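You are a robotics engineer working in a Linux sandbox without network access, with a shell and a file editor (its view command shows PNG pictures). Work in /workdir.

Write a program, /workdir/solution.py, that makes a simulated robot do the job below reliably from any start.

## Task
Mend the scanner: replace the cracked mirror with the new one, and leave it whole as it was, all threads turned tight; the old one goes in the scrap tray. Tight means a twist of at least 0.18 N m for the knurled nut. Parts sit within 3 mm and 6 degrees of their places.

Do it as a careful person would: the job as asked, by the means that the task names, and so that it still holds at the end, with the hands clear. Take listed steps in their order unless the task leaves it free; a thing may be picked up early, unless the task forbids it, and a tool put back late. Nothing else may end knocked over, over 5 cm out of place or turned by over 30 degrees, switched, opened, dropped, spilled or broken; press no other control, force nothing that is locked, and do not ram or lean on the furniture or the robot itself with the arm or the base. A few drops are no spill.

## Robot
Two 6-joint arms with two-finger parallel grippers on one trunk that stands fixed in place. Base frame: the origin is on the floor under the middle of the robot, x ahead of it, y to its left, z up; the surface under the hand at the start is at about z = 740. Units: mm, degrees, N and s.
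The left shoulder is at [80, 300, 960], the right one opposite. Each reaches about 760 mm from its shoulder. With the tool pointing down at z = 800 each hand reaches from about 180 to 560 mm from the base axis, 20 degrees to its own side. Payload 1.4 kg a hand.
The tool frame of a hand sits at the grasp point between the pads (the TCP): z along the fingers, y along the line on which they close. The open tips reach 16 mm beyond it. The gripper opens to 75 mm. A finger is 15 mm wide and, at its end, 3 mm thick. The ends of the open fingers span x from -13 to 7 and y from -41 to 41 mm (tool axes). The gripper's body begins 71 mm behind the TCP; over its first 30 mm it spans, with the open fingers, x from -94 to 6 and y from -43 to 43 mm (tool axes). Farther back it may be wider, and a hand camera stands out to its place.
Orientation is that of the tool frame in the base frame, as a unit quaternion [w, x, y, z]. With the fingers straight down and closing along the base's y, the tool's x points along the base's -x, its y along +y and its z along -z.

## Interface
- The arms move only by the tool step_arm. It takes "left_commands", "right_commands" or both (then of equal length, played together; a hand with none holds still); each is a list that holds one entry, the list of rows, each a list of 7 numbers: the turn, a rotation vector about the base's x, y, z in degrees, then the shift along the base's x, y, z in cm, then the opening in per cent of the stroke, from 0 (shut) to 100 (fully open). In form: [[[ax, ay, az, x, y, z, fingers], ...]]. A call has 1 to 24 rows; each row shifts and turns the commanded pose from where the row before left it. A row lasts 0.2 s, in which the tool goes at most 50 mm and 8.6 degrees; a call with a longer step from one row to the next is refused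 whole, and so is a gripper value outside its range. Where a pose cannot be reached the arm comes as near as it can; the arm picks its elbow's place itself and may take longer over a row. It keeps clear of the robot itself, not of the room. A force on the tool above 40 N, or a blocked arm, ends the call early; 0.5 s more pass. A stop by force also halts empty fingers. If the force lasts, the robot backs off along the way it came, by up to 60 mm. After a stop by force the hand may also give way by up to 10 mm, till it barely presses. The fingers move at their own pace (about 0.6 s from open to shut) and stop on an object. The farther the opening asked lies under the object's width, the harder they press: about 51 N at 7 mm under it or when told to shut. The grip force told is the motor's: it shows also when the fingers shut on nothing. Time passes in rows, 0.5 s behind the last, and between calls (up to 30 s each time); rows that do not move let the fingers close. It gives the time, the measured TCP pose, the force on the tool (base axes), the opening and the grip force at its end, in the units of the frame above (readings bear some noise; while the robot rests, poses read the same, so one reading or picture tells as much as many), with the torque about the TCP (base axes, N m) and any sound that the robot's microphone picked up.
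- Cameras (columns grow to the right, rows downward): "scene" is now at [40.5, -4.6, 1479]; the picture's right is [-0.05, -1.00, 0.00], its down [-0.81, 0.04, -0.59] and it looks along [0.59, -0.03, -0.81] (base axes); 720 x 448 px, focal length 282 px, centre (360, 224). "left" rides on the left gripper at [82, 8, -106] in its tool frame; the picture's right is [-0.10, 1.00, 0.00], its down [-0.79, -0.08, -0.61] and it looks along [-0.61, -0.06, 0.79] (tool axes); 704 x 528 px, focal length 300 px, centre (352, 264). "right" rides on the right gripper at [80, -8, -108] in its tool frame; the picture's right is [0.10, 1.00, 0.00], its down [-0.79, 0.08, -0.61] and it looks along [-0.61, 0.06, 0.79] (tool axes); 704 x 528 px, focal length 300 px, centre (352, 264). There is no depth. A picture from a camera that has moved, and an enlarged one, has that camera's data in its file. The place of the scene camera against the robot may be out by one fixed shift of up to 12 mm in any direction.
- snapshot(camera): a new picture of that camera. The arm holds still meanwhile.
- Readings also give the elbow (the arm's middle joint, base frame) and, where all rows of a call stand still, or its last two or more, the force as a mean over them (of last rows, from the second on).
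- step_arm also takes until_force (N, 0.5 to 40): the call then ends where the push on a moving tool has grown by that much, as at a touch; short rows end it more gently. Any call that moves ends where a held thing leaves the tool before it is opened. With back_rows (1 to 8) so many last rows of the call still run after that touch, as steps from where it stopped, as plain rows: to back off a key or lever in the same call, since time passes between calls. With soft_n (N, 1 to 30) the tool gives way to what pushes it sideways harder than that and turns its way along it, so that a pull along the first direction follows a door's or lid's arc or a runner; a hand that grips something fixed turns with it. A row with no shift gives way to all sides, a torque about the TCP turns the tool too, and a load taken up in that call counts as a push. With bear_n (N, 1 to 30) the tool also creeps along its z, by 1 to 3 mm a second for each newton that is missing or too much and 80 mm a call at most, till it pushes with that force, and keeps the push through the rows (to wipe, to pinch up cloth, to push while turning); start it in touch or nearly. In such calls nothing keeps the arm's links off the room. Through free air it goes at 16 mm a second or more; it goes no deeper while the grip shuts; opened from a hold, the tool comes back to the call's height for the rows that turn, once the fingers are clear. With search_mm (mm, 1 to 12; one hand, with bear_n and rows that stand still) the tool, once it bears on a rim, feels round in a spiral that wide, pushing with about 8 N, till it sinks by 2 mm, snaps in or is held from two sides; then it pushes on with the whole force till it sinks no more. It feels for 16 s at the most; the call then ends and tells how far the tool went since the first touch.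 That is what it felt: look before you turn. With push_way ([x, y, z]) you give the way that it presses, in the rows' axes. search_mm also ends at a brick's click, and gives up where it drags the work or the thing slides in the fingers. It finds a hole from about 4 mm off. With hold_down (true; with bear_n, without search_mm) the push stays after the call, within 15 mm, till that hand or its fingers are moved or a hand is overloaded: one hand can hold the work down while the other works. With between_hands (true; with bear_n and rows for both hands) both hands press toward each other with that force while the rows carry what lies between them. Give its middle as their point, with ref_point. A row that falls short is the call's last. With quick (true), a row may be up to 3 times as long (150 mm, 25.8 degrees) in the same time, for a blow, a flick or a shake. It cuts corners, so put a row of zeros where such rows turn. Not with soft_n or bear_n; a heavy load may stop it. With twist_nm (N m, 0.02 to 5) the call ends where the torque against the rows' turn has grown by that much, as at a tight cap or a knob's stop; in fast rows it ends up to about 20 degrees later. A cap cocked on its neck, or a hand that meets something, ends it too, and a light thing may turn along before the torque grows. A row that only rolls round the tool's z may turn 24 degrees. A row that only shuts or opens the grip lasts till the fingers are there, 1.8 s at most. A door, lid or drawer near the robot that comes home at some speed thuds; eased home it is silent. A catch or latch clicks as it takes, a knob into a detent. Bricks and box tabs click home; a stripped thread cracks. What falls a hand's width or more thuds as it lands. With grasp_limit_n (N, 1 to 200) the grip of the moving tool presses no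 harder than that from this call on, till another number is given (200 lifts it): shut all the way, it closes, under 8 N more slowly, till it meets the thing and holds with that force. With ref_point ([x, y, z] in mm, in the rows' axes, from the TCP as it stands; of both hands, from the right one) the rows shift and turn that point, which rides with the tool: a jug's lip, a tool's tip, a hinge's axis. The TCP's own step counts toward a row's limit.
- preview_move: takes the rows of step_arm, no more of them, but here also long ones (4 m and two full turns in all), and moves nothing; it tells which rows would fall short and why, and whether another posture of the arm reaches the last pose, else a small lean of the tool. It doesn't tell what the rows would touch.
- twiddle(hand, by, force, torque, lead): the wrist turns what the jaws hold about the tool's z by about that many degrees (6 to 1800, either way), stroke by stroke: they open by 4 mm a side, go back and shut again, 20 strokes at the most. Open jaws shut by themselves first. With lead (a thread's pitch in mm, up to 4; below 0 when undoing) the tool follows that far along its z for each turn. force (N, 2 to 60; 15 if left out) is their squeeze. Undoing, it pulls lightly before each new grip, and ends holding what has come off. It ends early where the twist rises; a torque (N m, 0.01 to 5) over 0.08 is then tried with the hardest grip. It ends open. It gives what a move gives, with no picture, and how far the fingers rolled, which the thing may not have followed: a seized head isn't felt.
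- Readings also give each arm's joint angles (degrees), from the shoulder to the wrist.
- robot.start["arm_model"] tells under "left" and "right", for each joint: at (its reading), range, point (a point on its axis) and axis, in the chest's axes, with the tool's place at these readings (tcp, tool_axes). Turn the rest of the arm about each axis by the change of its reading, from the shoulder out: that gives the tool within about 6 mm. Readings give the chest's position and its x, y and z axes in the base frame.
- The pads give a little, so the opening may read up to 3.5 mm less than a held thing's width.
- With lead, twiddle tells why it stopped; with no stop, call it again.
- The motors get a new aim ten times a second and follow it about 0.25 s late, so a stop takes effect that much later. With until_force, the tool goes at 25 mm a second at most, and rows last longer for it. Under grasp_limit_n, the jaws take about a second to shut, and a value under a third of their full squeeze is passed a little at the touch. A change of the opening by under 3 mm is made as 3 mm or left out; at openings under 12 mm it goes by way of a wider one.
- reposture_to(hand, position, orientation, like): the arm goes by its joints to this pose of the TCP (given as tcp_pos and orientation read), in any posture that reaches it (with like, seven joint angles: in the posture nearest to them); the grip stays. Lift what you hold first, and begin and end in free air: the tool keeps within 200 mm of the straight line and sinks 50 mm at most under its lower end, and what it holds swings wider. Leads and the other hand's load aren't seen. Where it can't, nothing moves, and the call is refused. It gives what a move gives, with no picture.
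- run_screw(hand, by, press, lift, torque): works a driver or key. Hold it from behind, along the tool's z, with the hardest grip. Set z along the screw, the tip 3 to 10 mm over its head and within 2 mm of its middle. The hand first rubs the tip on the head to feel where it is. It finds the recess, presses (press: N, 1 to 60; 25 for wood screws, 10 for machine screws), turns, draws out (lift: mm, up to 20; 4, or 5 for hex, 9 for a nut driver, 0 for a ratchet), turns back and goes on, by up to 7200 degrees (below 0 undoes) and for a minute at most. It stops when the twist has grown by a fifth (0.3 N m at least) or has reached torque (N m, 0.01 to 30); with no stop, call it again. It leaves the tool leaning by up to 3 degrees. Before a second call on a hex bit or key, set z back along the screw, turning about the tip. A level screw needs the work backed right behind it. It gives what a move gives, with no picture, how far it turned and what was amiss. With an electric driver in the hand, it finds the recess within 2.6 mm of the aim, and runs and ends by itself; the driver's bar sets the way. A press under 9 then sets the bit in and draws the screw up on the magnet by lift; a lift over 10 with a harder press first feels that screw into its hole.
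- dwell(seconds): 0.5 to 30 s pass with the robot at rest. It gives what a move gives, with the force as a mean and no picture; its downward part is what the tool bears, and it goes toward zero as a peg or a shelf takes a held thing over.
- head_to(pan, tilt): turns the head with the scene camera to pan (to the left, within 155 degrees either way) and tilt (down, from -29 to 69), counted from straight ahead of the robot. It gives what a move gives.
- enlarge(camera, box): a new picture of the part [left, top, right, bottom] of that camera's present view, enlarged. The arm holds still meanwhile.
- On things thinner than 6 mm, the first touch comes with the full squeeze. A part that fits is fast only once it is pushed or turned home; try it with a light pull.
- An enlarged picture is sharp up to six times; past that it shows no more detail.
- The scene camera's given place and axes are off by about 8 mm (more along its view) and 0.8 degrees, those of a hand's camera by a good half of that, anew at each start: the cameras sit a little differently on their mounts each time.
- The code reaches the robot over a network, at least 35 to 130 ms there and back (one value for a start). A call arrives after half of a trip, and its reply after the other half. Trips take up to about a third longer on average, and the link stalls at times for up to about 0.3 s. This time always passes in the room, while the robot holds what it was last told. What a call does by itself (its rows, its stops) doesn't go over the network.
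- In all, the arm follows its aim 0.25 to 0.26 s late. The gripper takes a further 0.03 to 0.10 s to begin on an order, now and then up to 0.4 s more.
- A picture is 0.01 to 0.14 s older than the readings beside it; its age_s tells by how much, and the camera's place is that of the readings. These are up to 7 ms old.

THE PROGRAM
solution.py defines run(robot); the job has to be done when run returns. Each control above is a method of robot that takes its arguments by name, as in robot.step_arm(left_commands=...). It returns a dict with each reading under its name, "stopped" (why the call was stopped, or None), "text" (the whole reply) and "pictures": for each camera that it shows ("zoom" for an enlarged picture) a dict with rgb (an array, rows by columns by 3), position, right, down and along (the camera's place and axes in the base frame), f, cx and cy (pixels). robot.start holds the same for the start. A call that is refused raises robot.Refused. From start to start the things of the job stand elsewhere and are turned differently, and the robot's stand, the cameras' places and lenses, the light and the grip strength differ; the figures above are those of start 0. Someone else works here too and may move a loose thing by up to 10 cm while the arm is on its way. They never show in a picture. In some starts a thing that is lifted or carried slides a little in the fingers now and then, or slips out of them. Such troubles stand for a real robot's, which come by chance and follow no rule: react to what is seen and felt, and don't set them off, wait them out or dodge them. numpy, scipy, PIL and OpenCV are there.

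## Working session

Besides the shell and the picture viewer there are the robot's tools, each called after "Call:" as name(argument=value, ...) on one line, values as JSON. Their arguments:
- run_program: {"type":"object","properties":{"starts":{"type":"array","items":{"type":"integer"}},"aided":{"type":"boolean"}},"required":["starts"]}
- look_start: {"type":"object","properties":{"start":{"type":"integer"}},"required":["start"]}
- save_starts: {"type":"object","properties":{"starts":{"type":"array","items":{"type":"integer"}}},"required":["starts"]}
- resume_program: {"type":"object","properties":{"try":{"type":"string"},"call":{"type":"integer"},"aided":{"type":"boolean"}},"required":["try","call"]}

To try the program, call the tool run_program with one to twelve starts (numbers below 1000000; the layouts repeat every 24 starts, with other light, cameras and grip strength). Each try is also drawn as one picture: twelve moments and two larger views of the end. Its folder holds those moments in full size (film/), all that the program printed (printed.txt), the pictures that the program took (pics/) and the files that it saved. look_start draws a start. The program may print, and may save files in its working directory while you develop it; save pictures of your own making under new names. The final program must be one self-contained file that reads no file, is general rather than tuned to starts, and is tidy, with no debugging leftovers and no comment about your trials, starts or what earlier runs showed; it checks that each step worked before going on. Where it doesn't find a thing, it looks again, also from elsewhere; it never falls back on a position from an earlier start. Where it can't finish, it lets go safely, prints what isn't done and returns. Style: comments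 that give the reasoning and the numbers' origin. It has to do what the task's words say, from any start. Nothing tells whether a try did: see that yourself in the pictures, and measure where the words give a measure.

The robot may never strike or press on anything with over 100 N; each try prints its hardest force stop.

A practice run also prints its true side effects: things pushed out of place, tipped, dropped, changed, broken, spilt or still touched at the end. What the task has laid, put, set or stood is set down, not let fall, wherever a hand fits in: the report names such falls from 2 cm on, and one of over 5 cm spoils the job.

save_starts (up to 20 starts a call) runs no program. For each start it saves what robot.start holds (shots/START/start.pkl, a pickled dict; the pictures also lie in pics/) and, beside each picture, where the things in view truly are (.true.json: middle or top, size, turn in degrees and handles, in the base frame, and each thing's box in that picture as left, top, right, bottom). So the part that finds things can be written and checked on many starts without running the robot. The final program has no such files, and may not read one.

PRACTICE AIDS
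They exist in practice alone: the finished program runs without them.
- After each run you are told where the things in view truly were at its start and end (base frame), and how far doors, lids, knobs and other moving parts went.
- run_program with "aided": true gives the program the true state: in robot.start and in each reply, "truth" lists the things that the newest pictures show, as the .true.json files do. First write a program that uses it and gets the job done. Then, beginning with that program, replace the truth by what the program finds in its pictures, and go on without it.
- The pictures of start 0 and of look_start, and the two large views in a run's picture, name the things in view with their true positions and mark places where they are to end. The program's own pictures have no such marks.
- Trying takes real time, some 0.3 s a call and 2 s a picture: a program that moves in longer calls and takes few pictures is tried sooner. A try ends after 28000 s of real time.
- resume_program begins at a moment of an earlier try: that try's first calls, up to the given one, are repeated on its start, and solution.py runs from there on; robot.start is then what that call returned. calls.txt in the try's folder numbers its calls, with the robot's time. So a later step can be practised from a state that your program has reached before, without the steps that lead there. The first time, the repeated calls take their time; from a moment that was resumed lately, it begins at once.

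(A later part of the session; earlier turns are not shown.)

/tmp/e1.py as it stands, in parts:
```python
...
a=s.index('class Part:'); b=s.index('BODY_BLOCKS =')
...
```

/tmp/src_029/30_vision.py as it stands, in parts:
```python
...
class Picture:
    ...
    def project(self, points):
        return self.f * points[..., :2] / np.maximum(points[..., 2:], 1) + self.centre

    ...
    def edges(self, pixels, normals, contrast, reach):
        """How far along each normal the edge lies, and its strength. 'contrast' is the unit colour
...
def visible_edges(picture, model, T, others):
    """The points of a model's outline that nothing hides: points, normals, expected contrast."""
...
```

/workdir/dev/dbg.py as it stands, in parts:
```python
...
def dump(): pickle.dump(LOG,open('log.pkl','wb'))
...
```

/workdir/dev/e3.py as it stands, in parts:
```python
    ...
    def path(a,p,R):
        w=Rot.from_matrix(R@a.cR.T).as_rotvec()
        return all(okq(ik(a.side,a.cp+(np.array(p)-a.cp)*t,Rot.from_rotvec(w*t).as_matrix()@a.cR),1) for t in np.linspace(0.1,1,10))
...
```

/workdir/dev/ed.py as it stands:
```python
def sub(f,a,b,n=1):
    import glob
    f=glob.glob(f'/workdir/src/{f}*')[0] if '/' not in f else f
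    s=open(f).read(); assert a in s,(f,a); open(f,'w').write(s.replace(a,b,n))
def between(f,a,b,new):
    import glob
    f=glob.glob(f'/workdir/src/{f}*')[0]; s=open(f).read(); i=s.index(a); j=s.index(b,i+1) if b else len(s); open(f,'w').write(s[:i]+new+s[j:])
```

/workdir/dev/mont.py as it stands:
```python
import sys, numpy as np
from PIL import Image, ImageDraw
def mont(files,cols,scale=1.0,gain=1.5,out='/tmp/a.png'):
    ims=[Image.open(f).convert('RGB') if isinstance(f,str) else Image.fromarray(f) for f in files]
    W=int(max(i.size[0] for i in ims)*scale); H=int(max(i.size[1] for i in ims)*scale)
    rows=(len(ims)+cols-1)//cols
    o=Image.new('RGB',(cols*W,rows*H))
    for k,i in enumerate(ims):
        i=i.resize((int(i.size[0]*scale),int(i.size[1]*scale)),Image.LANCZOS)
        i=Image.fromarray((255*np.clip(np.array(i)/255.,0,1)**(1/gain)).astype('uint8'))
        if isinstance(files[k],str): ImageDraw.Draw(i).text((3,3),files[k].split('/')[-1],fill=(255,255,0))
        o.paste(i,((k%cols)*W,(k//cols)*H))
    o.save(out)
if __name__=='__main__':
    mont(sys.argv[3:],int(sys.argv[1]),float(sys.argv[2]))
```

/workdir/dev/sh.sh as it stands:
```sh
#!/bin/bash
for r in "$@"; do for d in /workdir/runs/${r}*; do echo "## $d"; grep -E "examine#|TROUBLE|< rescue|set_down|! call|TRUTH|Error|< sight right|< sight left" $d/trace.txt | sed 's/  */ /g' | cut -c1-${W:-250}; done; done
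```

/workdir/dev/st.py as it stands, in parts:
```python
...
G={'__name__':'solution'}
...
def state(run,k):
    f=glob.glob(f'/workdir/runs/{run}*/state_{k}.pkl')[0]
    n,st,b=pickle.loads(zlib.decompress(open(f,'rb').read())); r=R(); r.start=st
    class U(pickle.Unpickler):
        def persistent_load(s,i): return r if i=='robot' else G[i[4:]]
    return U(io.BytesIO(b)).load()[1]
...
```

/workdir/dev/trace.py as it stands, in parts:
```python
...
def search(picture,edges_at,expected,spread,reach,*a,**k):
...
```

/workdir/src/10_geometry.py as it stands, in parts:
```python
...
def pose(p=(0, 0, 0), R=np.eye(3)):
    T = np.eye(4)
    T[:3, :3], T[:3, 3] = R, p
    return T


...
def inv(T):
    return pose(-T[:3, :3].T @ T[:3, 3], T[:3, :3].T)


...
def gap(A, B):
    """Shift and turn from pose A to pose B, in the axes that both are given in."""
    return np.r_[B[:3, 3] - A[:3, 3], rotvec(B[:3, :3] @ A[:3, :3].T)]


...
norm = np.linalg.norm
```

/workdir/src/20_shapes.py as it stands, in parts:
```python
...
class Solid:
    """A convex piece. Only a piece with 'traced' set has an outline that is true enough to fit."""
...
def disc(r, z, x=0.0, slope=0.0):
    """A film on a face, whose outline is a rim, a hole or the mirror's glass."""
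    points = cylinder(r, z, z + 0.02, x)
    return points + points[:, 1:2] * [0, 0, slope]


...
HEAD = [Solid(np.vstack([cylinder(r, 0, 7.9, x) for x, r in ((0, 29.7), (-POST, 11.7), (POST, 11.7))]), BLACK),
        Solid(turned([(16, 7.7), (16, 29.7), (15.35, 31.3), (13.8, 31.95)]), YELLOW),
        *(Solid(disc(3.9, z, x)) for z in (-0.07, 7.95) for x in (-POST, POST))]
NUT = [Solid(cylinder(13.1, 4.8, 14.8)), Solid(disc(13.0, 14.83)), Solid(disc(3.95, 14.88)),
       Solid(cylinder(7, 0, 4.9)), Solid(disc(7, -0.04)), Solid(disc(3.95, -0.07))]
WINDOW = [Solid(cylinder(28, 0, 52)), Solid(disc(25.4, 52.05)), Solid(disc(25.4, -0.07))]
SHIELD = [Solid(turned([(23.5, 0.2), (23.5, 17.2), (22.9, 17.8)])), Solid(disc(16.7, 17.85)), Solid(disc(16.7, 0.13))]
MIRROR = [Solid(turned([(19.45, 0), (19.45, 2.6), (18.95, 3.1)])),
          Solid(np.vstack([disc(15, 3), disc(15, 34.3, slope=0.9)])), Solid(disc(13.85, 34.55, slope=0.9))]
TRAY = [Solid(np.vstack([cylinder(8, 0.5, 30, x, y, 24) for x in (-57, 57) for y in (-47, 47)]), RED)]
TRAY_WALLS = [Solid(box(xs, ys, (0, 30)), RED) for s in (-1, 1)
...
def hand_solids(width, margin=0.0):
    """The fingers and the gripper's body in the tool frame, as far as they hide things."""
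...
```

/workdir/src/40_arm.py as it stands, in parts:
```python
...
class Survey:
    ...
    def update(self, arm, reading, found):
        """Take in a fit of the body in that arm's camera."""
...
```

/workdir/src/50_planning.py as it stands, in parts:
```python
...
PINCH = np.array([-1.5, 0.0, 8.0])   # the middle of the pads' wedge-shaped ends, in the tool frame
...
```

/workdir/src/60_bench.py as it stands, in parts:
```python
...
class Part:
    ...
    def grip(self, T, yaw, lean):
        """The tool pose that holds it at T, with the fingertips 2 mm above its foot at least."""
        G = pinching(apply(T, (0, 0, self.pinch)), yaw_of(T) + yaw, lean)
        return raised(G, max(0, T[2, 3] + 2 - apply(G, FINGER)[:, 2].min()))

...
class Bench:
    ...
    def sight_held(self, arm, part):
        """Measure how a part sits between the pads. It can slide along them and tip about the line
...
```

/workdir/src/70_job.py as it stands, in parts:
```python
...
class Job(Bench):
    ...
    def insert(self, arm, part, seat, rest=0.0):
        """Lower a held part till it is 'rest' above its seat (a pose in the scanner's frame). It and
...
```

View /tmp/a.png

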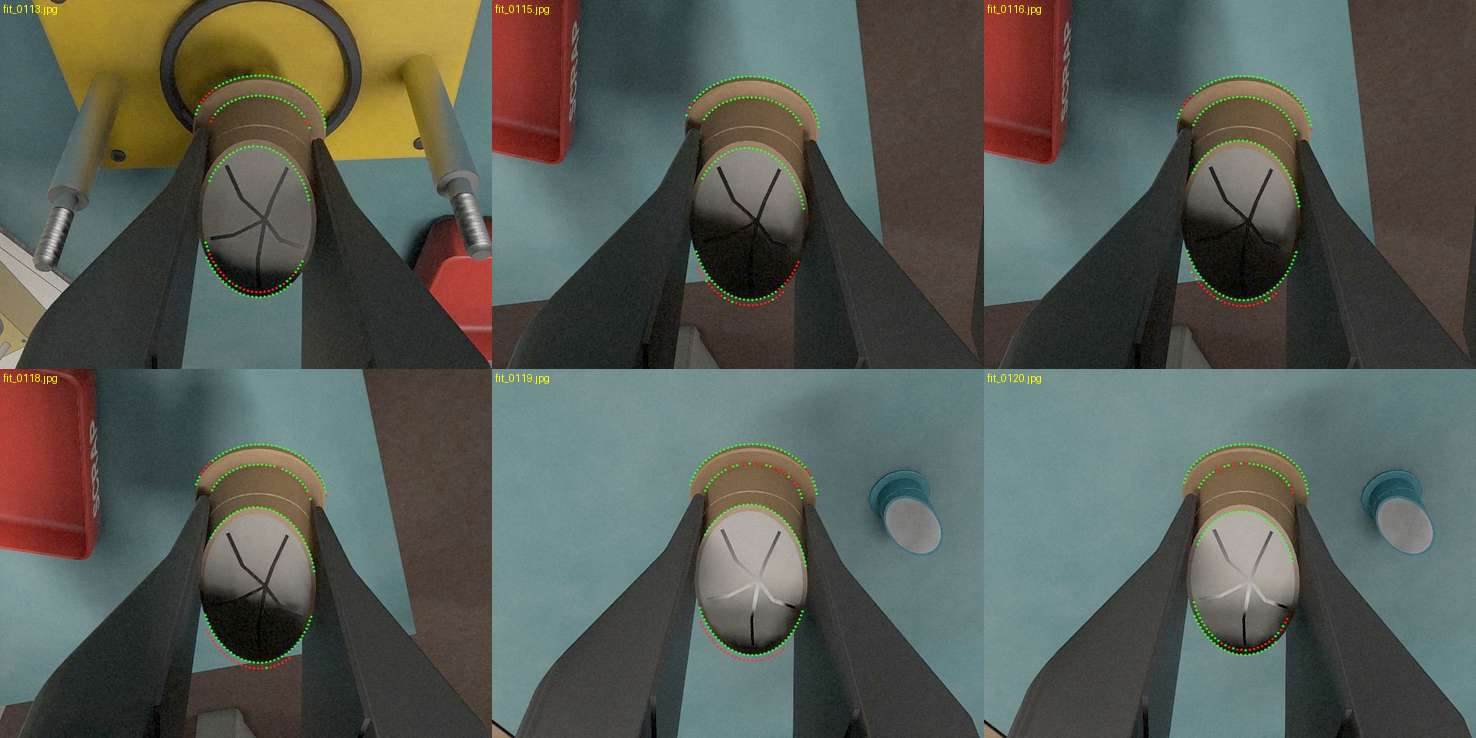

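```bash
cd /workdir && ls runs/039_start104/pics | sed -n '1,6p;200,206p'; ls runs/039_start104/pics | wc -l; sed -n 398,404p runs/039_start104/calls.txt | cut -c1-200; cat dev/st.py; grep -h -B2 "< sight_held" runs/039_start*/trace.txt | grep -E "fit#.*reach 12|sight_held" | sed 's/  */ /g' | paste - - | awk '{$1=$1};1' | grep mirror | sed 's/= None.*//' | cut -c1-130 | head -120
```

```text
000_left.json
000_left.png
000_right.json
000_right.png
000_scene.json
000_scene.png
476_zoom.png
477_right.json
477_right.png
485_zoom.json
485_zoom.png
489_zoom.json
489_zoom.png
430
398 727.7 s step_arm
399 728.8 s dwell
400 728.9 s enlarge
401 731.2 s step_arm
402 734.5 s step_arm
403 735.6 s dwell
404 735.7 s enlarge
"""load a checkpoint offline: job=state('019_start28',17)"""
import sys,os,glob,base64,pickle,zlib,io
import numpy as np
os.chdir('/tmp')
G={'__name__':'solution'}
src=''.join(open(f).read() for f in sorted(glob.glob('/workdir/src/*.py')))
exec(compile(src,'solution','exec'),G)
class R: 
    Refused=Exception
def state(run,k):
    f=glob.glob(f'/workdir/runs/{run}*/state_{k}.pkl')[0]
    n,st,b=pickle.loads(zlib.decompress(open(f,'rb').read())); r=R(); r.start=st
    class U(pickle.Unpickler):
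        def persistent_load(s,i): return r if i=='robot' else G[i[4:]]
    return U(io.BytesIO(b)).load()[1]
np.set_printoptions(precision=1,suppress=True,linewidth=200)
fit#115 reach 12 n 123 share 0.77 [ 0. -0. 0.2 0. -0.1 0.2] 0.3s < sight_held right cracked mirror 
fit#117 reach 12 n 125 share 0.78 [ 0.1 -0. -0. -0. -0.1 -0. ] 0.3s < sight_held right cracked mirror 
fit#123 reach 12 n 117 share 0.90 [ 0.1 -0.1 1. 0. -0.4 -0. ] 0.3s < sight_held left cracked mirror 
fit#125 reach 12 n 108 share 0.87 [ 9.6 -0.5 -11.9 -0.2 10.4 0.5] 0.2s < sight_held left cracked mirror 
fit#134 reach 12 n 87 share 0.83 [ 0.9 0.2 -1. -0.2 -0.2 1.6] 0.2s < sight_held right new mirror 
fit#136 reach 12 n 93 share 0.86 [-1.4 -0.2 0.6 0.1 -1.6 -0.3] 0.2s < sight_held right new mirror 
fit#141 reach 12 n 145 share 0.89 [ 0.3 0. -1.1 -0.1 0.1 0.3] 0.3s < sight_held right new mirror 
fit#143 reach 12 n 144 share 0.88 [ 0.6 -0. -0.7 0.1 1. 1.5] 0.3s < sight_held right new mirror 
fit#146 reach 12 n 140 share 0.85 [ 0.3 -0. -0.4 0.1 0.7 1. ] 0.3s < sight_held right new mirror 
fit#118 reach 12 n 134 share 0.84 [ 0.6 0. -0.3 0.3 -0. 1.1] 0.3s < sight_held left cracked mirror 
fit#120 reach 12 n 144 share 0.90 [-0.1 0.1 0.2 0.1 -0.3 -0. ] 0.2s < sight_held left cracked mirror 
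fit#125 reach 12 n 147 share 0.86 [-1.1 -0. -0.6 1. -0.1 0.3] 0.3s < sight_held left cracked mirror 
fit#127 reach 12 n 136 share 0.80 [-0. -0. -0.1 0.1 0.2 -0.1] 0.3s < sight_held left cracked mirror 
fit#143 reach 12 n 86 share 0.91 [ 1.3 0.2 -1.4 0.2 1.8 0.2] 0.3s < sight_held right new mirror 
fit#145 reach 12 n 91 share 0.97 [-0.3 -0. 0.4 -0.1 -0.5 -0.1] 0.2s < sight_held right new mirror 
fit#151 reach 12 n 131 share 0.86 [ 1.6 -0. 0.7 -0.3 0.4 1.1] 0.3s < sight_held left new mirror 
fit#215 reach 12 n 95 share 0.97 [-0.8 -0. 1.4 0.1 -1.7 -0.1] 0.2s < sight_held right new mirror 
fit#217 reach 12 n 90 share 0.91 [-2.3 -0.3 1.9 0.2 -2.6 -3.3] 0.2s < sight_held right new mirror 
fit#223 reach 12 n 130 share 0.81 [-0.7 0.1 1.6 -0.5 -0.4 -0.7] 0.2s < sight_held left new mirror 
fit#225 reach 12 n 136 share 0.86 [ 0.1 -0. 0. -0.1 -0.4 -0.5] 0.2s < sight_held left new mirror 
fit#228 reach 12 n 129 share 0.81 [-0.1 -0. 0.1 -0.1 -0.6 -0.7] 0.2s < sight_held left new mirror 
fit#233 reach 12 n 141 share 0.86 [ 0. 0.2 -1.3 0.6 -0.7 -0.2] 0.2s < sight_held left new mirror 
fit#235 reach 12 n 138 share 0.85 [ 0.3 -0.1 -0.2 0. 0.7 0.9] 0.2s < sight_held left new mirror 
fit#238 reach 12 n 142 share 0.87 [-0. 0. -0. 0.1 0.4 0.5] 0.2s < sight_held left new mirror 
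fit#135 reach 12 n 125 share 0.83 [ 2.2 0.1 0.6 -0.4 0.3 -1.2] 0.3s < sight_held right cracked mirror 
fit#137 reach 12 n 130 share 0.84 [ 0.2 0.1 -0.2 -0.1 0.7 -1.1] 0.3s < sight_held right cracked mirror 
fit#142 reach 12 n 155 share 0.96 [ 1.1 0. -0.5 0.4 -0.6 0.4] 0.2s < sight_held right cracked mirror 
fit#144 reach 12 n 142 share 0.85 [ 0. -0.1 -0.2 0.1 -0.5 0.7] 0.3s < sight_held right cracked mirror 
fit#150 reach 12 n 143 share 0.88 [-0.3 0. -0.3 0. -0. 0. ] 0.3s < sight_held right new mirror 
fit#152 reach 12 n 131 share 0.81 [ 0.4 0.1 -0.5 -0.3 0.8 -1.2] 0.3s < sight_held right new mirror 
fit#155 reach 12 n 153 share 0.94 [ 0.2 -0. -0.3 -0.2 0.6 -1.2] 0.3s < sight_held right new mirror 
fit#114 reach 12 n 132 share 0.80 [ 0.2 0.1 -0.8 0.4 -0.4 0. ] 0.3s < sight_held right cracked mirror 
fit#116 reach 12 n 145 share 0.82 [-4.8 -0.4 5.5 0.5 -8.5 0.7] 0.3s < sight_held right cracked mirror 
fit#118 reach 12 n 142 share 0.83 [-2.2 -0.1 2.8 0.4 -6.9 0.8] 0.3s < sight_held right cracked mirror 
fit#120 reach 12 n 133 share 0.84 [ 3. 0.3 -6.5 -0.7 8. -0.3] 0.3s < sight_held right cracked mirror 
fit#125 reach 12 n 122 share 0.73 [-1.2 0.1 0.9 -0.5 -0.2 -0. ] 0.3s < sight_held right cracked mirror 
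fit#127 reach 12 n 143 share 0.86 [-0. -0. 0. -0. -0. -0.1] 0.3s < sight_held right cracked mirror 
fit#133 reach 12 n 130 share 0.81 [ 0.4 0.1 1.3 -0.5 -0.1 0.3] 0.3s < sight_held right new mirror 
fit#135 reach 12 n 138 share 0.85 [ 0.1 0. -0.1 0. 0.1 -0.3] 0.2s < sight_held right new mirror 
fit#138 reach 12 n 141 share 0.87 [-0. -0. 0. -0. -0. 0.1] 0.3s < sight_held right new mirror 
fit#128 reach 12 n 113 share 0.67 [-1.7 0. 2.4 -0.3 -8.5 3. ] 0.3s < sight_held right cracked mirror 
fit#192 reach 12 n 137 share 0.87 [ 0.6 -0. 0.5 0.2 -0.2 -0.2] 0.2s < sight_held right cracked mirror 
fit#194 reach 12 n 129 share 0.82 [ 0.1 -0. -0. -0.1 0. 0.1] 0.2s < sight_held right cracked mirror 
fit#200 reach 12 n 88 share 0.93 [ 1.9 -0.1 1.1 0.4 0.8 -0.4] 0.2s < sight_held right new mirror 
fit#202 reach 12 n 80 share 0.82 [-1. -0. 0.2 0.1 -2.3 -0. ] 0.2s < sight_held right new mirror 
fit#207 reach 12 n 149 share 0.94 [ 0.2 -0.1 1.6 -0.2 -0.5 -0.2] 0.2s < sight_held right new mirror 
fit#209 reach 12 n 152 share 0.96 [-0.1 0. 0.1 0.1 -0.2 -0.1] 0.2s < sight_held right new mirror 
fit#212 reach 12 n 144 share 0.91 [-0. 0. 0. 0.1 0.1 0.1] 0.2s < sight_held right new mirror 
fit#126 reach 12 n 112 share 0.65 [-1.6 -0. -0.3 0.7 -1. -2.4] 0.3s < sight_held left cracked mirror 
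fit#128 reach 12 n 112 share 0.65 [ 1.1 0. -1.1 -0.5 0.7 2. ] 0.3s < sight_held left cracked mirror 
fit#135 reach 12 n 138 share 0.83 [ 0.5 0. 0.5 0.2 -0.2 -0. ] 0.3s < sight_held right new mirror 
fit#137 reach 12 n 148 share 0.89 [ 0.2 0. -0.1 -0. 0.1 0.1] 0.3s < sight_held right new mirror 
fit#142 reach 12 n 162 share 0.98 [-1.4 0. 0.1 -0.1 -1. -0.3] 0.3s < sight_held right new mirror 
fit#144 reach 12 n 159 share 0.98 [-0. 0. 0. -0. 0.1 0.1] 0.2s < sight_held right new mirror 
fit#147 reach 12 n 163 share 0.99 [-0. 0. 0. 0. 0. -0.1] 0.2s < sight_held right new mirror 
fit#91 reach 12 n 138 share 0.90 [ 1.2 0. 1.9 0.5 -0.4 0.1] 0.2s < sight_held right cracked mirror 
fit#93 reach 12 n 126 share 0.81 [-2.2 -0.1 2.5 0.4 -7.2 -2.3] 0.2s < sight_held right cracked mirror 
fit#102 reach 12 n 163 share 0.99 [ 0.4 0. 1.2 0.8 -0.8 -0.1] 0.3s < sight_held right cracked mirror 
fit#104 reach 12 n 135 share 0.82 [ 0. -0. 0. 0. -0.1 0.1] 0.3s < sight_held right cracked mirror 
fit#110 reach 12 n 140 share 0.88 [0.2 0.1 0.9 0.4 0.4 1.3] 0.3s < sight_held right new mirror 
fit#112 reach 12 n 129 share 0.82 [ 0.3 0. -0.5 0.1 0.6 0.9] 0.3s < sight_held right new mirror 
fit#115 reach 12 n 138 share 0.86 [-0. -0. 0. -0. -0. -0.] 0.3s < sight_held right new mirror 
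fit#106 reach 12 n 155 share 0.96 [-0.2 0. -0.1 -0.4 -0.6 -0.3] 0.3s < sight_held right cracked mirror 
fit#169 reach 12 n 124 share 0.86 [ 0.4 0.1 -0.4 -0.3 -0.3 -2.5] 0.3s < sight_held right cracked mirror 
fit#171 reach 12 n 141 share 0.98 [-0.5 -0.1 0.3 0.5 0.2 2.3] 0.3s < sight_held right cracked mirror 
fit#177 reach 12 n 154 share 0.96 [ 1.8 0. -1. -0.2 -0.4 0.9] 0.2s < sight_held right new mirror 
fit#179 reach 12 n 135 share 0.83 [-0.4 0.1 -0. 0.1 0.4 0.2] 0.2s < sight_held right new mirror 
fit#184 reach 12 n 157 share 0.97 [-0.4 0. 0.6 -0.6 -0.8 -0.8] 0.2s < sight_held right new mirror 
fit#186 reach 12 n 157 share 0.98 [-0. -0. -0. 0. 0. -0.1] 0.2s < sight_held right new mirror 
fit#189 reach 12 n 159 share 0.99 [-0. 0. -0. 0. 0.1 0.2] 0.2s < sight_held right new mirror 
fit#102 reach 12 n 139 share 0.82 [-4. -0.3 4.8 0.6 -8.7 -1.9] 0.3s < sight_held right cracked mirror 
fit#104 reach 12 n 112 share 0.74 [ 1.4 0.2 -2.6 -0.2 6.5 1.4] 0.3s < sight_held right cracked mirror 
fit#109 reach 12 n 117 share 0.70 [-0.6 0. 1.1 -0.4 -0.7 -0.2] 0.3s < sight_held right cracked mirror 
fit#111 reach 12 n 124 share 0.77 [ 1. -0. -0.8 -0.1 1.3 0.3] 0.3s < sight_held right cracked mirror 
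fit#117 reach 12 n 83 share 0.83 [ 1.2 0.1 -1.9 0. 2.2 0.3] 0.3s < sight_held right new mirror 
fit#181 reach 12 n 137 share 0.86 [ 0.6 0.1 -0.4 -0.2 0.8 1.1] 0.2s < sight_held right new mirror 
fit#183 reach 12 n 134 share 0.84 [ 0.4 0. -0.5 0. 0.2 0.2] 0.2s < sight_held right new mirror 
fit#186 reach 12 n 131 share 0.82 [-0.2 -0. 0.2 -0.1 -0.1 -0.2] 0.2s < sight_held right new mirror 
fit#219 reach 12 n 144 share 0.89 [ 0.3 0. -1.3 -0.3 -0.7 -1.3] 0.3s < sight_held right cracked mirror 
fit#221 reach 12 n 155 share 0.93 [ 0.4 0. -4.8 0.4 0.3 -0.2] 0.2s < sight_held right cracked mirror 
fit#226 reach 12 n 154 share 0.93 [-0.9 0. 0.4 0.3 0.1 0. ] 0.2s < sight_held right cracked mirror 
fit#228 reach 12 n 157 share 0.96 [ 0.1 0. -0.1 0.1 -0.2 0.1] 0.2s < sight_held right cracked mirror 
fit#234 reach 12 n 128 share 0.75 [ 0.2 -0. -1.5 -0. 0.9 -1.2] 0.2s < sight_held right new mirror 
fit#236 reach 12 n 146 share 0.83 [ 0.8 0.1 -2.4 1.1 -7.4 0.8] 0.2s < sight_held right new mirror 
fit#245 reach 12 n 162 share 0.95 [-0.9 0. 0.4 -0.3 -0.6 -0.3] 0.2s < sight_held right new mirror 
fit#247 reach 12 n 158 share 0.94 [-0.1 -0. 0.1 -0. -0.1 -0.2] 0.2s < sight_held right new mirror 
fit#250 reach 12 n 157 share 0.93 [-0. 0. -0. 0.1 0.1 0.1] 0.2s < sight_held right new mirror 
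```

```bash
mkdir -p /tmp/h && cd /workdir && cat > dev/held_set.py <<'E'
"""collect views of held parts from run traces -> /tmp/h/set.pkl"""
import sys,re,glob,json,pickle,cv2,numpy as np
sys.path.insert(0,'/workdir/dev')
from st import state
out=[]
for d in sorted(sum((glob.glob(f'/workdir/runs/{r}_start*') for r in sys.argv[1:]),[])):
    run=d.split('/')[-1]
    ks=sorted(int(re.findall(r'state_(\d+)\.',f)[0]) for f in glob.glob(d+'/state_[0-9]*.pkl'))
    job=state(run+'/../'+run if 0 else run,ks[-1])
    mounts={a.side:a.mount for a in job.arms if a.calibrated}
    pics=sorted(glob.glob(d+'/pics/*_zoom.png'))
    small={p:cv2.resize(cv2.imread(p),(44,33),interpolation=cv2.INTER_AREA).astype(float) for p in pics}
    hold=None; last=None; n=0; tipped=False
    for l in open(d+'/trace.txt'):
        if '> rescue' in l: tipped=True
        if '> plan' in l: tipped=False
        m=re.search(r'> pick (\w+) (.*) (-?\d+) (\d+) call',l)
        if m: n+=1; hold=(m[1],m[2],int(m[3]),int(m[4]),n,tipped)
        m=re.search(r'fit#(\d+) reach',l)
        if m: last=int(m[1])
        m=re.search(r'< sight_held.* w ([\d.]+)',l)
        if m and hold and not hold[5] and hold[0] in mounts:
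            im=cv2.resize(cv2.imread(d+'/fit_%04d.jpg'%last),(44,33),interpolation=cv2.INTER_AREA).astype(float)
            p=min(pics,key=lambda p:np.median(abs(small[p]-im))+0.05*abs(small[p]-im).mean())
            out.append(dict(run=run,side=hold[0],name=hold[1],lean=hold[2],yaw=hold[3],hold=hold[4],pic=p,width=float(m[1]),mount=mounts[hold[0]],fit=last))
pickle.dump(out,open('/tmp/h/set.pkl','wb')); print(len(out))
E
time python3 dev/held_set.py 039; cat runs/039_start104/pics/400_zoom.json | head -c 600; nproc
```

```text
323
{"position": [363.0, -100.2, 908.3], "right": [-0.0012, 0.9989, -0.0481], "down": [0.6404, 0.0377, 0.7672], "along": [0.7681, -0.0299, -0.6396], "f": 450.0, "cx": 283.8, "cy": 396.0, "age_s": 0.048}2
real	0m30.211s
user	0m28.588s
sys	0m0.670s
```

```bash
cd /workdir && cat > dev/held_eval.py <<'E'
import sys,pickle,json,cv2,numpy as np,collections
sys.path.insert(0,'/workdir/dev')
import st; G=st.G; globals().update({k:v for k,v in G.items() if not k.startswith('__')})
S=pickle.load(open('/tmp/h/set.pkl','rb'))
job=st.state('039_start104',8); job=Job(job.robot)
parts={p.name:p for p in job.nuts+[job.head,job.window,job.shield,job.old,job.new]}
def load(p):
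    d=json.load(open(p[:-3]+'json')); d['rgb']=cv2.imread(p)[...,::-1]; pic=Picture(d); pic.raw=d['rgb']; return pic
def held(s,model,T):
    pic=load(s['pic']); mount=s['mount']
    others=[(so,inv(mount)) for so in hand_solids(s['width'],1.5)]
    edges_at=lambda T:visible_edges(pic,model,T,others)
    up=T[:3,2]*[1,0,1]/norm(T[:3,2]*[1,0,1]); pads=pose(PINCH,np.c_[np.cross([0,1,0],up),[0,1,0],up]); inner=inv(pads)@T
    def attempt(*r): return search(pic,lambda T:edges_at(T@inner),inv(mount)@pads,[2,0.7,2,0.7,1.5,3],*r,axis=1)
    a,b=attempt(2),attempt(12,range(-18,19,3))
    return pic,edges_at,inner,[(f,gap(np.eye(4),inv(inv(mount)@pads)@f.T)) for f in (a,b)]
def nominal(s): p=parts[s['name']]; return inv(p.grip(np.eye(4),s['yaw'],s['lean']))
def draw(pic,edges_at,T,name):
    im=np.ascontiguousarray(pic.raw[...,::-1]); pts,n,c=edges_at(T); uv=pic.project(pts); off,stn=pic.edges(uv,n,c,3)
    for u,g in zip(uv,(abs(off)<1.5)&(stn>2.5)): cv2.circle(im,tuple(np.round(u*16).astype(int)),12,(0,255,0) if g else (0,0,255),-1,cv2.LINE_AA,4)
    cv2.imwrite(name,im)
def evaluate(word,model,show=False):
    bad=0; sh=[]; jumps=[]; prev={}; n=0
    for s in S:
        if word not in s['name']: continue
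        _,_,_,((a,ga),(b,gb))=held(s,model,nominal(s)); n+=1
        g,f=(gb,b) if b.merit>a.merit+0.05 else (ga,a)
        key=s['run'],s['hold']; sh.append(f.share)
        if key in prev: jumps.append(g-prev[key])
        prev[key]=g
        if abs(g[4])>3 or norm(g[:3])>4.5 or f.share<0.6:
            bad+=1
            if show: print('   ',s['run'],s['fit'],s['name'],s['yaw'],'%.2f %.2f'%(a.share,b.share),ga,gb)
    print(word,'n',n,'odd',bad,'share',np.round(np.percentile(sh,[5,50])*100),'jump p50/p90',np.round(np.percentile(np.abs(jumps),[50,90],axis=0),2).tolist())
E
cat > /tmp/e1.py <<'E'
exec(open('/workdir/dev/held_eval.py').read())
evaluate('mirror',MIRROR,True)
evaluate('mirror',MIRROR+[Solid(disc(14.95,34.4,slope=0.9))],True)
E
time python3 /tmp/e1.py
```

```text
    039_start100 125 cracked mirror 350 0.77 0.85 [ 1.3 -0.2 -0.3 -0.1 -0.1 -3.3] [ 10.1  -0.5 -10.9  -0.3  10.3   0.1]
    039_start104 118 cracked mirror 80 0.77 0.83 [ 0.2  0.1 -0.7  0.4 -0.6  0.2] [-4.4 -0.3  4.6  0.8 -8.7  0.5]
    039_start105 202 new mirror 240 0.78 0.84 [ 1.1 -0.   1.2  0.1 -1.1 -0. ] [ 0.7 -0.2  2.   0.3 -4.4 -0.5]
    039_start98 102 cracked mirror 100 0.76 0.82 [ 0.4 -0.   0.2  0.2 -0.3  0.1] [-4.  -0.3  4.8  0.6 -8.7 -1.9]
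    039_start99 221 cracked mirror 100 0.85 0.93 [-1.5 -0.2 -3.   0.3 -1.7 -1.6] [ 0.8  0.1 -6.2  0.1 -0.1 -1.3]
    039_start99 236 new mirror 10 0.75 0.83 [ 1.5  0.1 -4.2  0.8 -4.3 -5.3] [ 1.6  0.1 -4.3  1.  -6.1 -1.3]
mirror n 85 odd 6 share [74. 85.] jump p50/p90 [[0.12, 0.03, 0.11, 0.08, 0.2, 0.14], [1.83, 0.19, 2.98, 0.48, 4.83, 1.16]]
    039_start105 202 new mirror 240 0.78 0.84 [ 1.1 -0.   1.2  0.1 -1.1 -0. ] [ 0.7 -0.2  2.   0.3 -4.4 -0.5]
    039_start106 128 cracked mirror 80 0.54 0.55 [-1.6  0.  -0.3  0.8 -1.  -2.9] [-0.4 -0.1 -1.5 -0.  -0.4 -0.5]
    039_start98 104 cracked mirror 100 0.79 0.78 [ 2.1  0.  -0.5  0.2 -3.8 -0.9] [ 0.4 -0.   0.1  0.1 -0.6  0. ]
    039_start99 221 cracked mirror 100 0.87 0.94 [-1.6 -0.2 -3.   0.3 -1.9 -1.3] [ 0.7  0.1 -6.1  0.2 -0.4 -1.3]
    039_start99 236 new mirror 10 0.60 0.81 [ 0.4 -0.  -3.   0.2 -3.6 -2.2] [ 0.7  0.  -3.6  1.2 -7.8  1.3]
mirror n 85 odd 5 share [72. 85.] jump p50/p90 [[0.08, 0.03, 0.05, 0.08, 0.16, 0.1], [0.95, 0.09, 0.83, 0.22, 1.13, 1.0]]
real	0m57.891s
user	0m58.191s
sys	0m1.624s
```

```bash
cd /workdir && cat > /tmp/e2.py <<'E'
exec(open('/workdir/dev/held_eval.py').read())
M=MIRROR+[Solid(disc(14.95,34.4,slope=0.9))]
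for i,(r,f) in enumerate([('105',202),('106',128),('98',104),('99',221),('99',236),('104',116)]):
    s=[s for s in S if s['run']=='039_start'+r and s['fit']==f][0]
    pic,e,inner,((a,_),(b,_))=held(s,M,nominal(s)); draw(pic,e,b.T@inner,f'/tmp/h/v{i}.png')
    im=cv2.imread(f'/tmp/h/v{i}.png'); uv=pic.project(e(b.T@inner)[0]); c=uv.mean(0).astype(int); x0,y0=np.clip(c-[170,190],0,[704-340,528-400])
    cv2.imwrite(f'/tmp/h/v{i}.png',im[y0:y0+400,x0:x0+340])
E
python3 /tmp/e2.py; python3 dev/mont.py 3 1.5 /tmp/h/v[0-5].png
```

```text
(no output)
```

View /tmp/a.png

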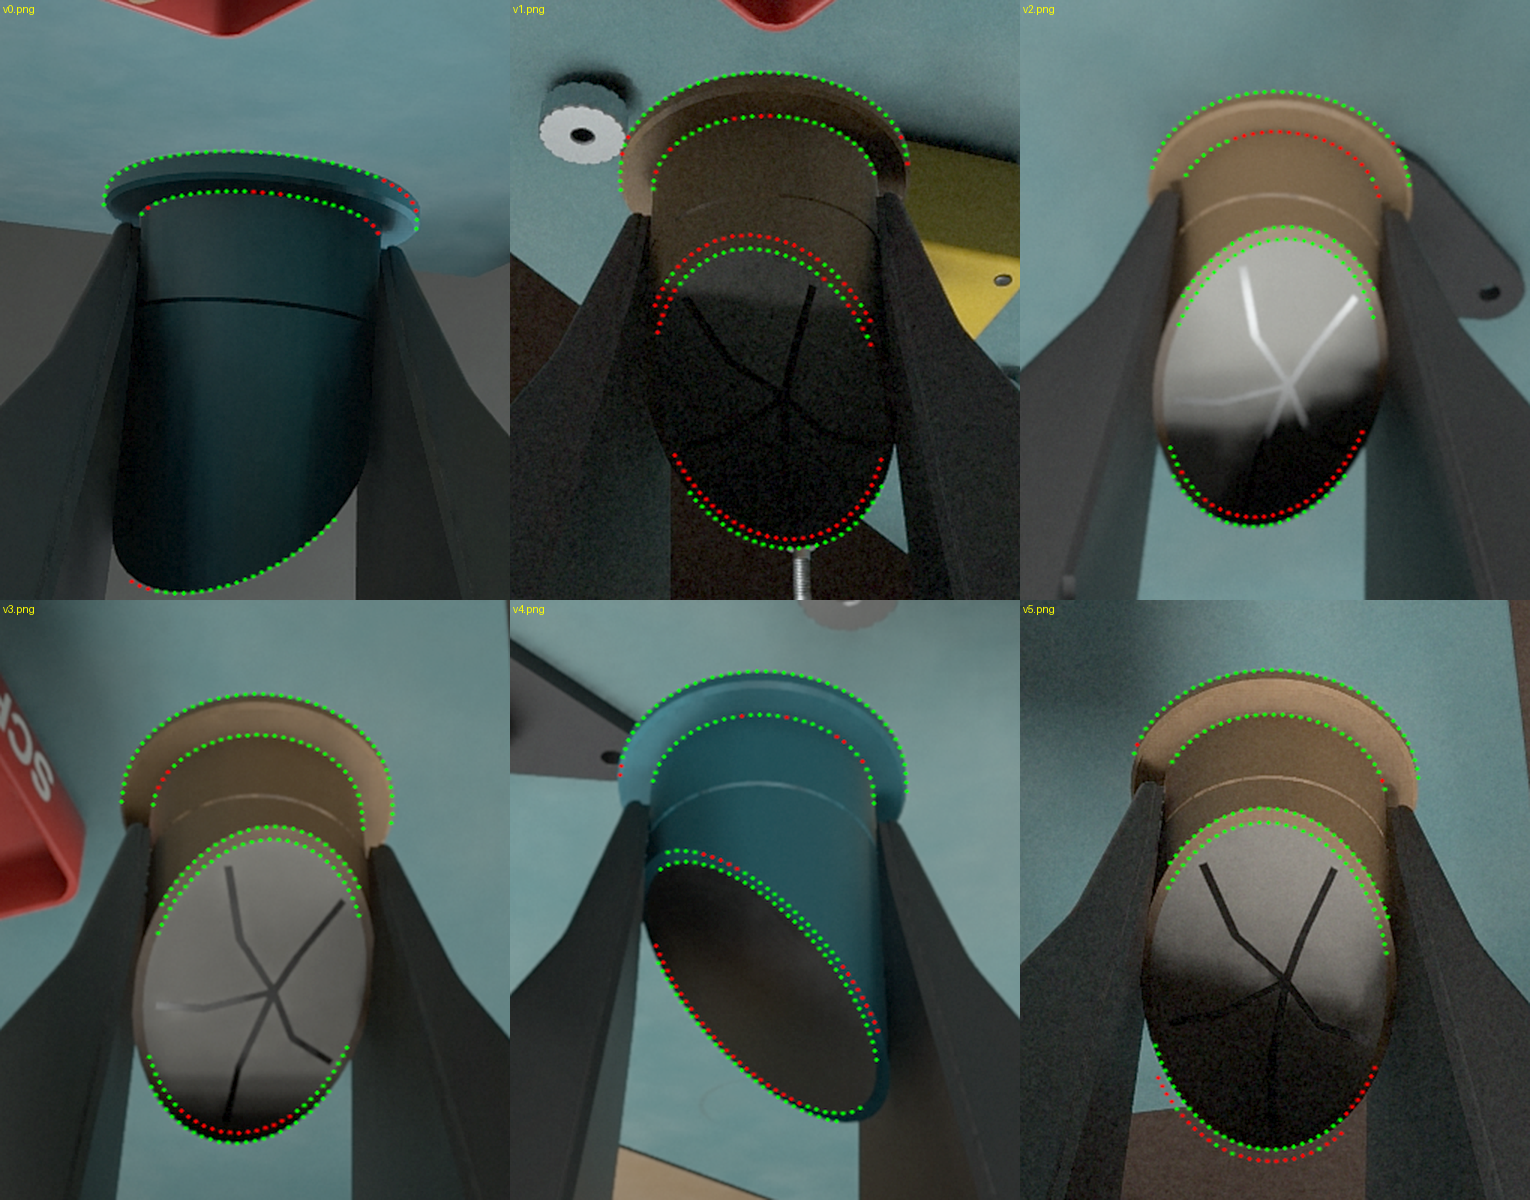

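```bash
cd /workdir && cat > /tmp/e1.py <<'E'
exec(open('/workdir/dev/held_eval.py').read())
for w,m in (('nut',NUT),('head',HEAD),('window',WINDOW),('shield',SHIELD)): evaluate(w,m,True)
E
time python3 /tmp/e1.py
```

```text
nut n 93 odd 0 share [71. 81.] jump p50/p90 [[0.4, 0.04, 0.31, 0.06, 0.22, 0.14], [0.86, 0.14, 0.81, 0.16, 0.52, 0.33]]
    039_start100 208 laser head 310 0.84 0.87 [-0.4 -0.1  1.2  0.4  3.8 -1. ] [-0.6 -0.1  1.4  0.5  2.9 -0.8]
    039_start100 211 laser head 310 0.86 0.89 [-0.4 -0.1  1.2  0.4  3.7 -1. ] [-0.6 -0.1  1.5  0.5  2.7 -0.7]
    039_start106 180 laser head 350 0.72 0.86 [-0.6  0.1 -2.8  0.1 -2.2 -0.3] [ 0.2 -0.1 -4.6  0.   1.  -0.6]
    039_start106 183 laser head 350 0.83 0.85 [ 0.3 -0.  -4.6  0.1  1.1 -0.6] [ 0.5 -0.1 -5.1  0.1  0.7 -0.6]
head n 47 odd 4 share [77. 86.] jump p50/p90 [[0.06, 0.03, 0.08, 0.04, 0.08, 0.06], [0.2, 0.08, 0.32, 0.12, 0.19, 0.23]]
    039_start104 164 window 240 0.58 0.60 [ 0.4  0.1  1.2  0.1 -0.6 -0.2] [ 0.8 -0.2  1.3  0.7  0.7  0.9]
    039_start106 71 window 350 0.59 0.59 [-0.4  0.1 -1.2  0.4 -0.2 -0.9] [-0.4  0.1 -1.2  0.4 -0.2 -0.9]
    039_start99 274 window 40 0.59 0.59 [ 0.1  0.2 -1.7 -0.5  0.1 -2.1] [ 0.1  0.2 -1.7 -0.5  0.1 -2.1]
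window n 49 odd 3 share [60. 71.] jump p50/p90 [[0.11, 0.1, 0.09, 0.17, 0.1, 0.81], [0.59, 0.28, 0.31, 0.46, 0.24, 1.86]]
shield n 49 odd 0 share [83. 90.] jump p50/p90 [[0.06, 0.02, 0.11, 0.05, 0.1, 0.56], [0.18, 0.04, 0.22, 0.16, 0.2, 1.51]]
real	1m6.379s
user	1m5.487s
sys	0m1.556s
```

```bash
cd /workdir && cat > /tmp/p.py <<'E'
import sys; sys.path.insert(0,'/workdir/dev')
from ed import *
sub('20','''Solid(np.vstack([disc(15, 3), disc(15, 34.3, slope=0.9)])), Solid(disc(13.85, 34.55, slope=0.9))]''',
'''Solid(np.vstack([disc(15, 3), disc(15, 34.3, slope=0.9)])),
          Solid(disc(14.95, 34.4, slope=0.9)), Solid(disc(13.85, 34.55, slope=0.9))]''')
E
python3 /tmp/p.py; W=230 dev/sh.sh 039_start96 | tail -22; grep -n "TEST DROP" runs/039_start96/trace.txt; ls runs/039_start96/*.pkl runs/039_start96/film | tr '\n' ' '
```

```text
> set_down right nut [465.0 -420.0 740.0 y80.0 t0.0] False call 227 t 447.3
!!! TROUBLE TEST DROP of the nut at [-95. 22.]
 examine#1 [ 487.8 -379. 740. ] 120 [499.8 -354.0 753.3 y-79.6 t92.2] 7 0.38; [538.1 -374.7 740.1 y-0.4 t1.0] 0 0.00; [([424.0, -176.0, 747.0], 12.0, 0), ([391.0, -593.0, 747.0], -47.0, 180)]
 examine#2 [ 501.6 -363.6 739.7] 15 [501.6 -363.6 739.7 y0.0 t0.0] 0 0.00; [501.6 -363.6 739.7 y0.0 t0.0] 0 0.00; [([424.0, -176.0, 747.0], 12.0, 0), ([391.0, -593.0, 747.0], -47.0, 180)]
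 examine#3 [ 497.2 -281.5 786. ] 75 [423.9 -290.9 874.6 y25.1 t36.4] 27 0.00; [506.8 -343.9 810.8 y119.1 t90.2] 22 0.00; [([424.0, -176.0, 747.0], 12.0, 0), ([391.0, -593.0, 747.0], -47.0, 180)]
 examine#4 [ 457.7 -294.1 784.9] 15 [463.9 -288.5 790.1 y-9.2 t38.7] 15 0.28; [464.3 -280.7 789.6 y12.4 t37.4] 4 0.30; [([424.0, -176.0, 747.0], 12.0, 0), ([391.0, -593.0, 747.0], -47.0, 180)]
 examine#5 [ 687.8 -379. 740. ] 120 [716.0 -342.0 744.8 y-1.1 t35.6] 36 0.58; [718.0 -299.8 743.4 y2.9 t38.8] 24 0.52; [([424.0, -176.0, 747.0], 12.0, 0), ([391.0, -593.0, 747.0], -47.0, 180)]
 examine#6 [ 721.7 -342.2 740.7] 15 [714.7 -338.9 744.5 y-1.1 t36.7] 74 0.59; [713.9 -354.0 744.6 y-0.9 t38.3] 57 0.57; [([424.0, -176.0, 747.0], 12.0, 0), ([391.0, -593.0, 747.0], -47.0, 180)]
< sight right nut False = True [720.3 -341.2 740.8 y-1.7 t0.0][([424.0, -176.0, 747.0], 12.0, 0), ([391.0, -593.0, 747.0], -47.0, 180)]
!!! TROUBLE no hand can get at the nut
< sight right nut False = True [719.9 -347.1 740.8 y-1.7 t0.0][([424.0, -176.0, 747.0], 12.0, 0), ([391.0, -593.0, 747.0], -47.0, 180)]
!!! TROUBLE no hand can get at the nut
< sight right nut False = True [845.6 -369.1 739.4 y158.1 t0.0][([424.0, -176.0, 747.0], 12.0, 0), ([391.0, -593.0, 747.0], -47.0, 180)]
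!!! TROUBLE no hand can get at the nut
< sight right nut False = True [837.8 -367.2 739.4 y153.4 t0.0][([424.0, -176.0, 747.0], 12.0, 0), ([391.0, -593.0, 747.0], -47.0, 180)]
!!! TROUBLE no hand can get at the nut
< sight right nut False = True [842.9 -366.7 739.9 y152.4 t0.0][([424.0, -176.0, 747.0], 12.0, 0), ([391.0, -593.0, 747.0], -47.0, 180)]
!!! TROUBLE no hand can get at the nut
< sight right nut False = True [837.8 -364.7 739.9 y152.1 t0.0][([424.0, -176.0, 747.0], 12.0, 0), ([391.0, -593.0, 747.0], -47.0, 180)]
!!! TROUBLE no hand can get at the nut
< sight right nut False = True [842.3 -363.2 739.7 y153.1 t0.0][([424.0, -176.0, 747.0], 12.0, 0), ([391.0, -593.0, 747.0], -47.0, 180)]
!!! TROUBLE no hand can get at the nut
180:!!! TROUBLE TEST DROP of the nut at [-95.  22.]
runs/039_start96/ex_2.pkl runs/039_start96/ex_4.pkl runs/039_start96/ex_6.pkl runs/039_start96/state_1.pkl runs/039_start96/state_2.pkl runs/039_start96/state_drop1.pkl  runs/039_start96/film: 00_0s.png 01_25s.png 02_49s.png 03_85s.png 04_107s.png 05_142s.png 06_185s.png 07_233s.png 08_291s.png 09_388s.png 10_494s.png 11_684s.png 
```

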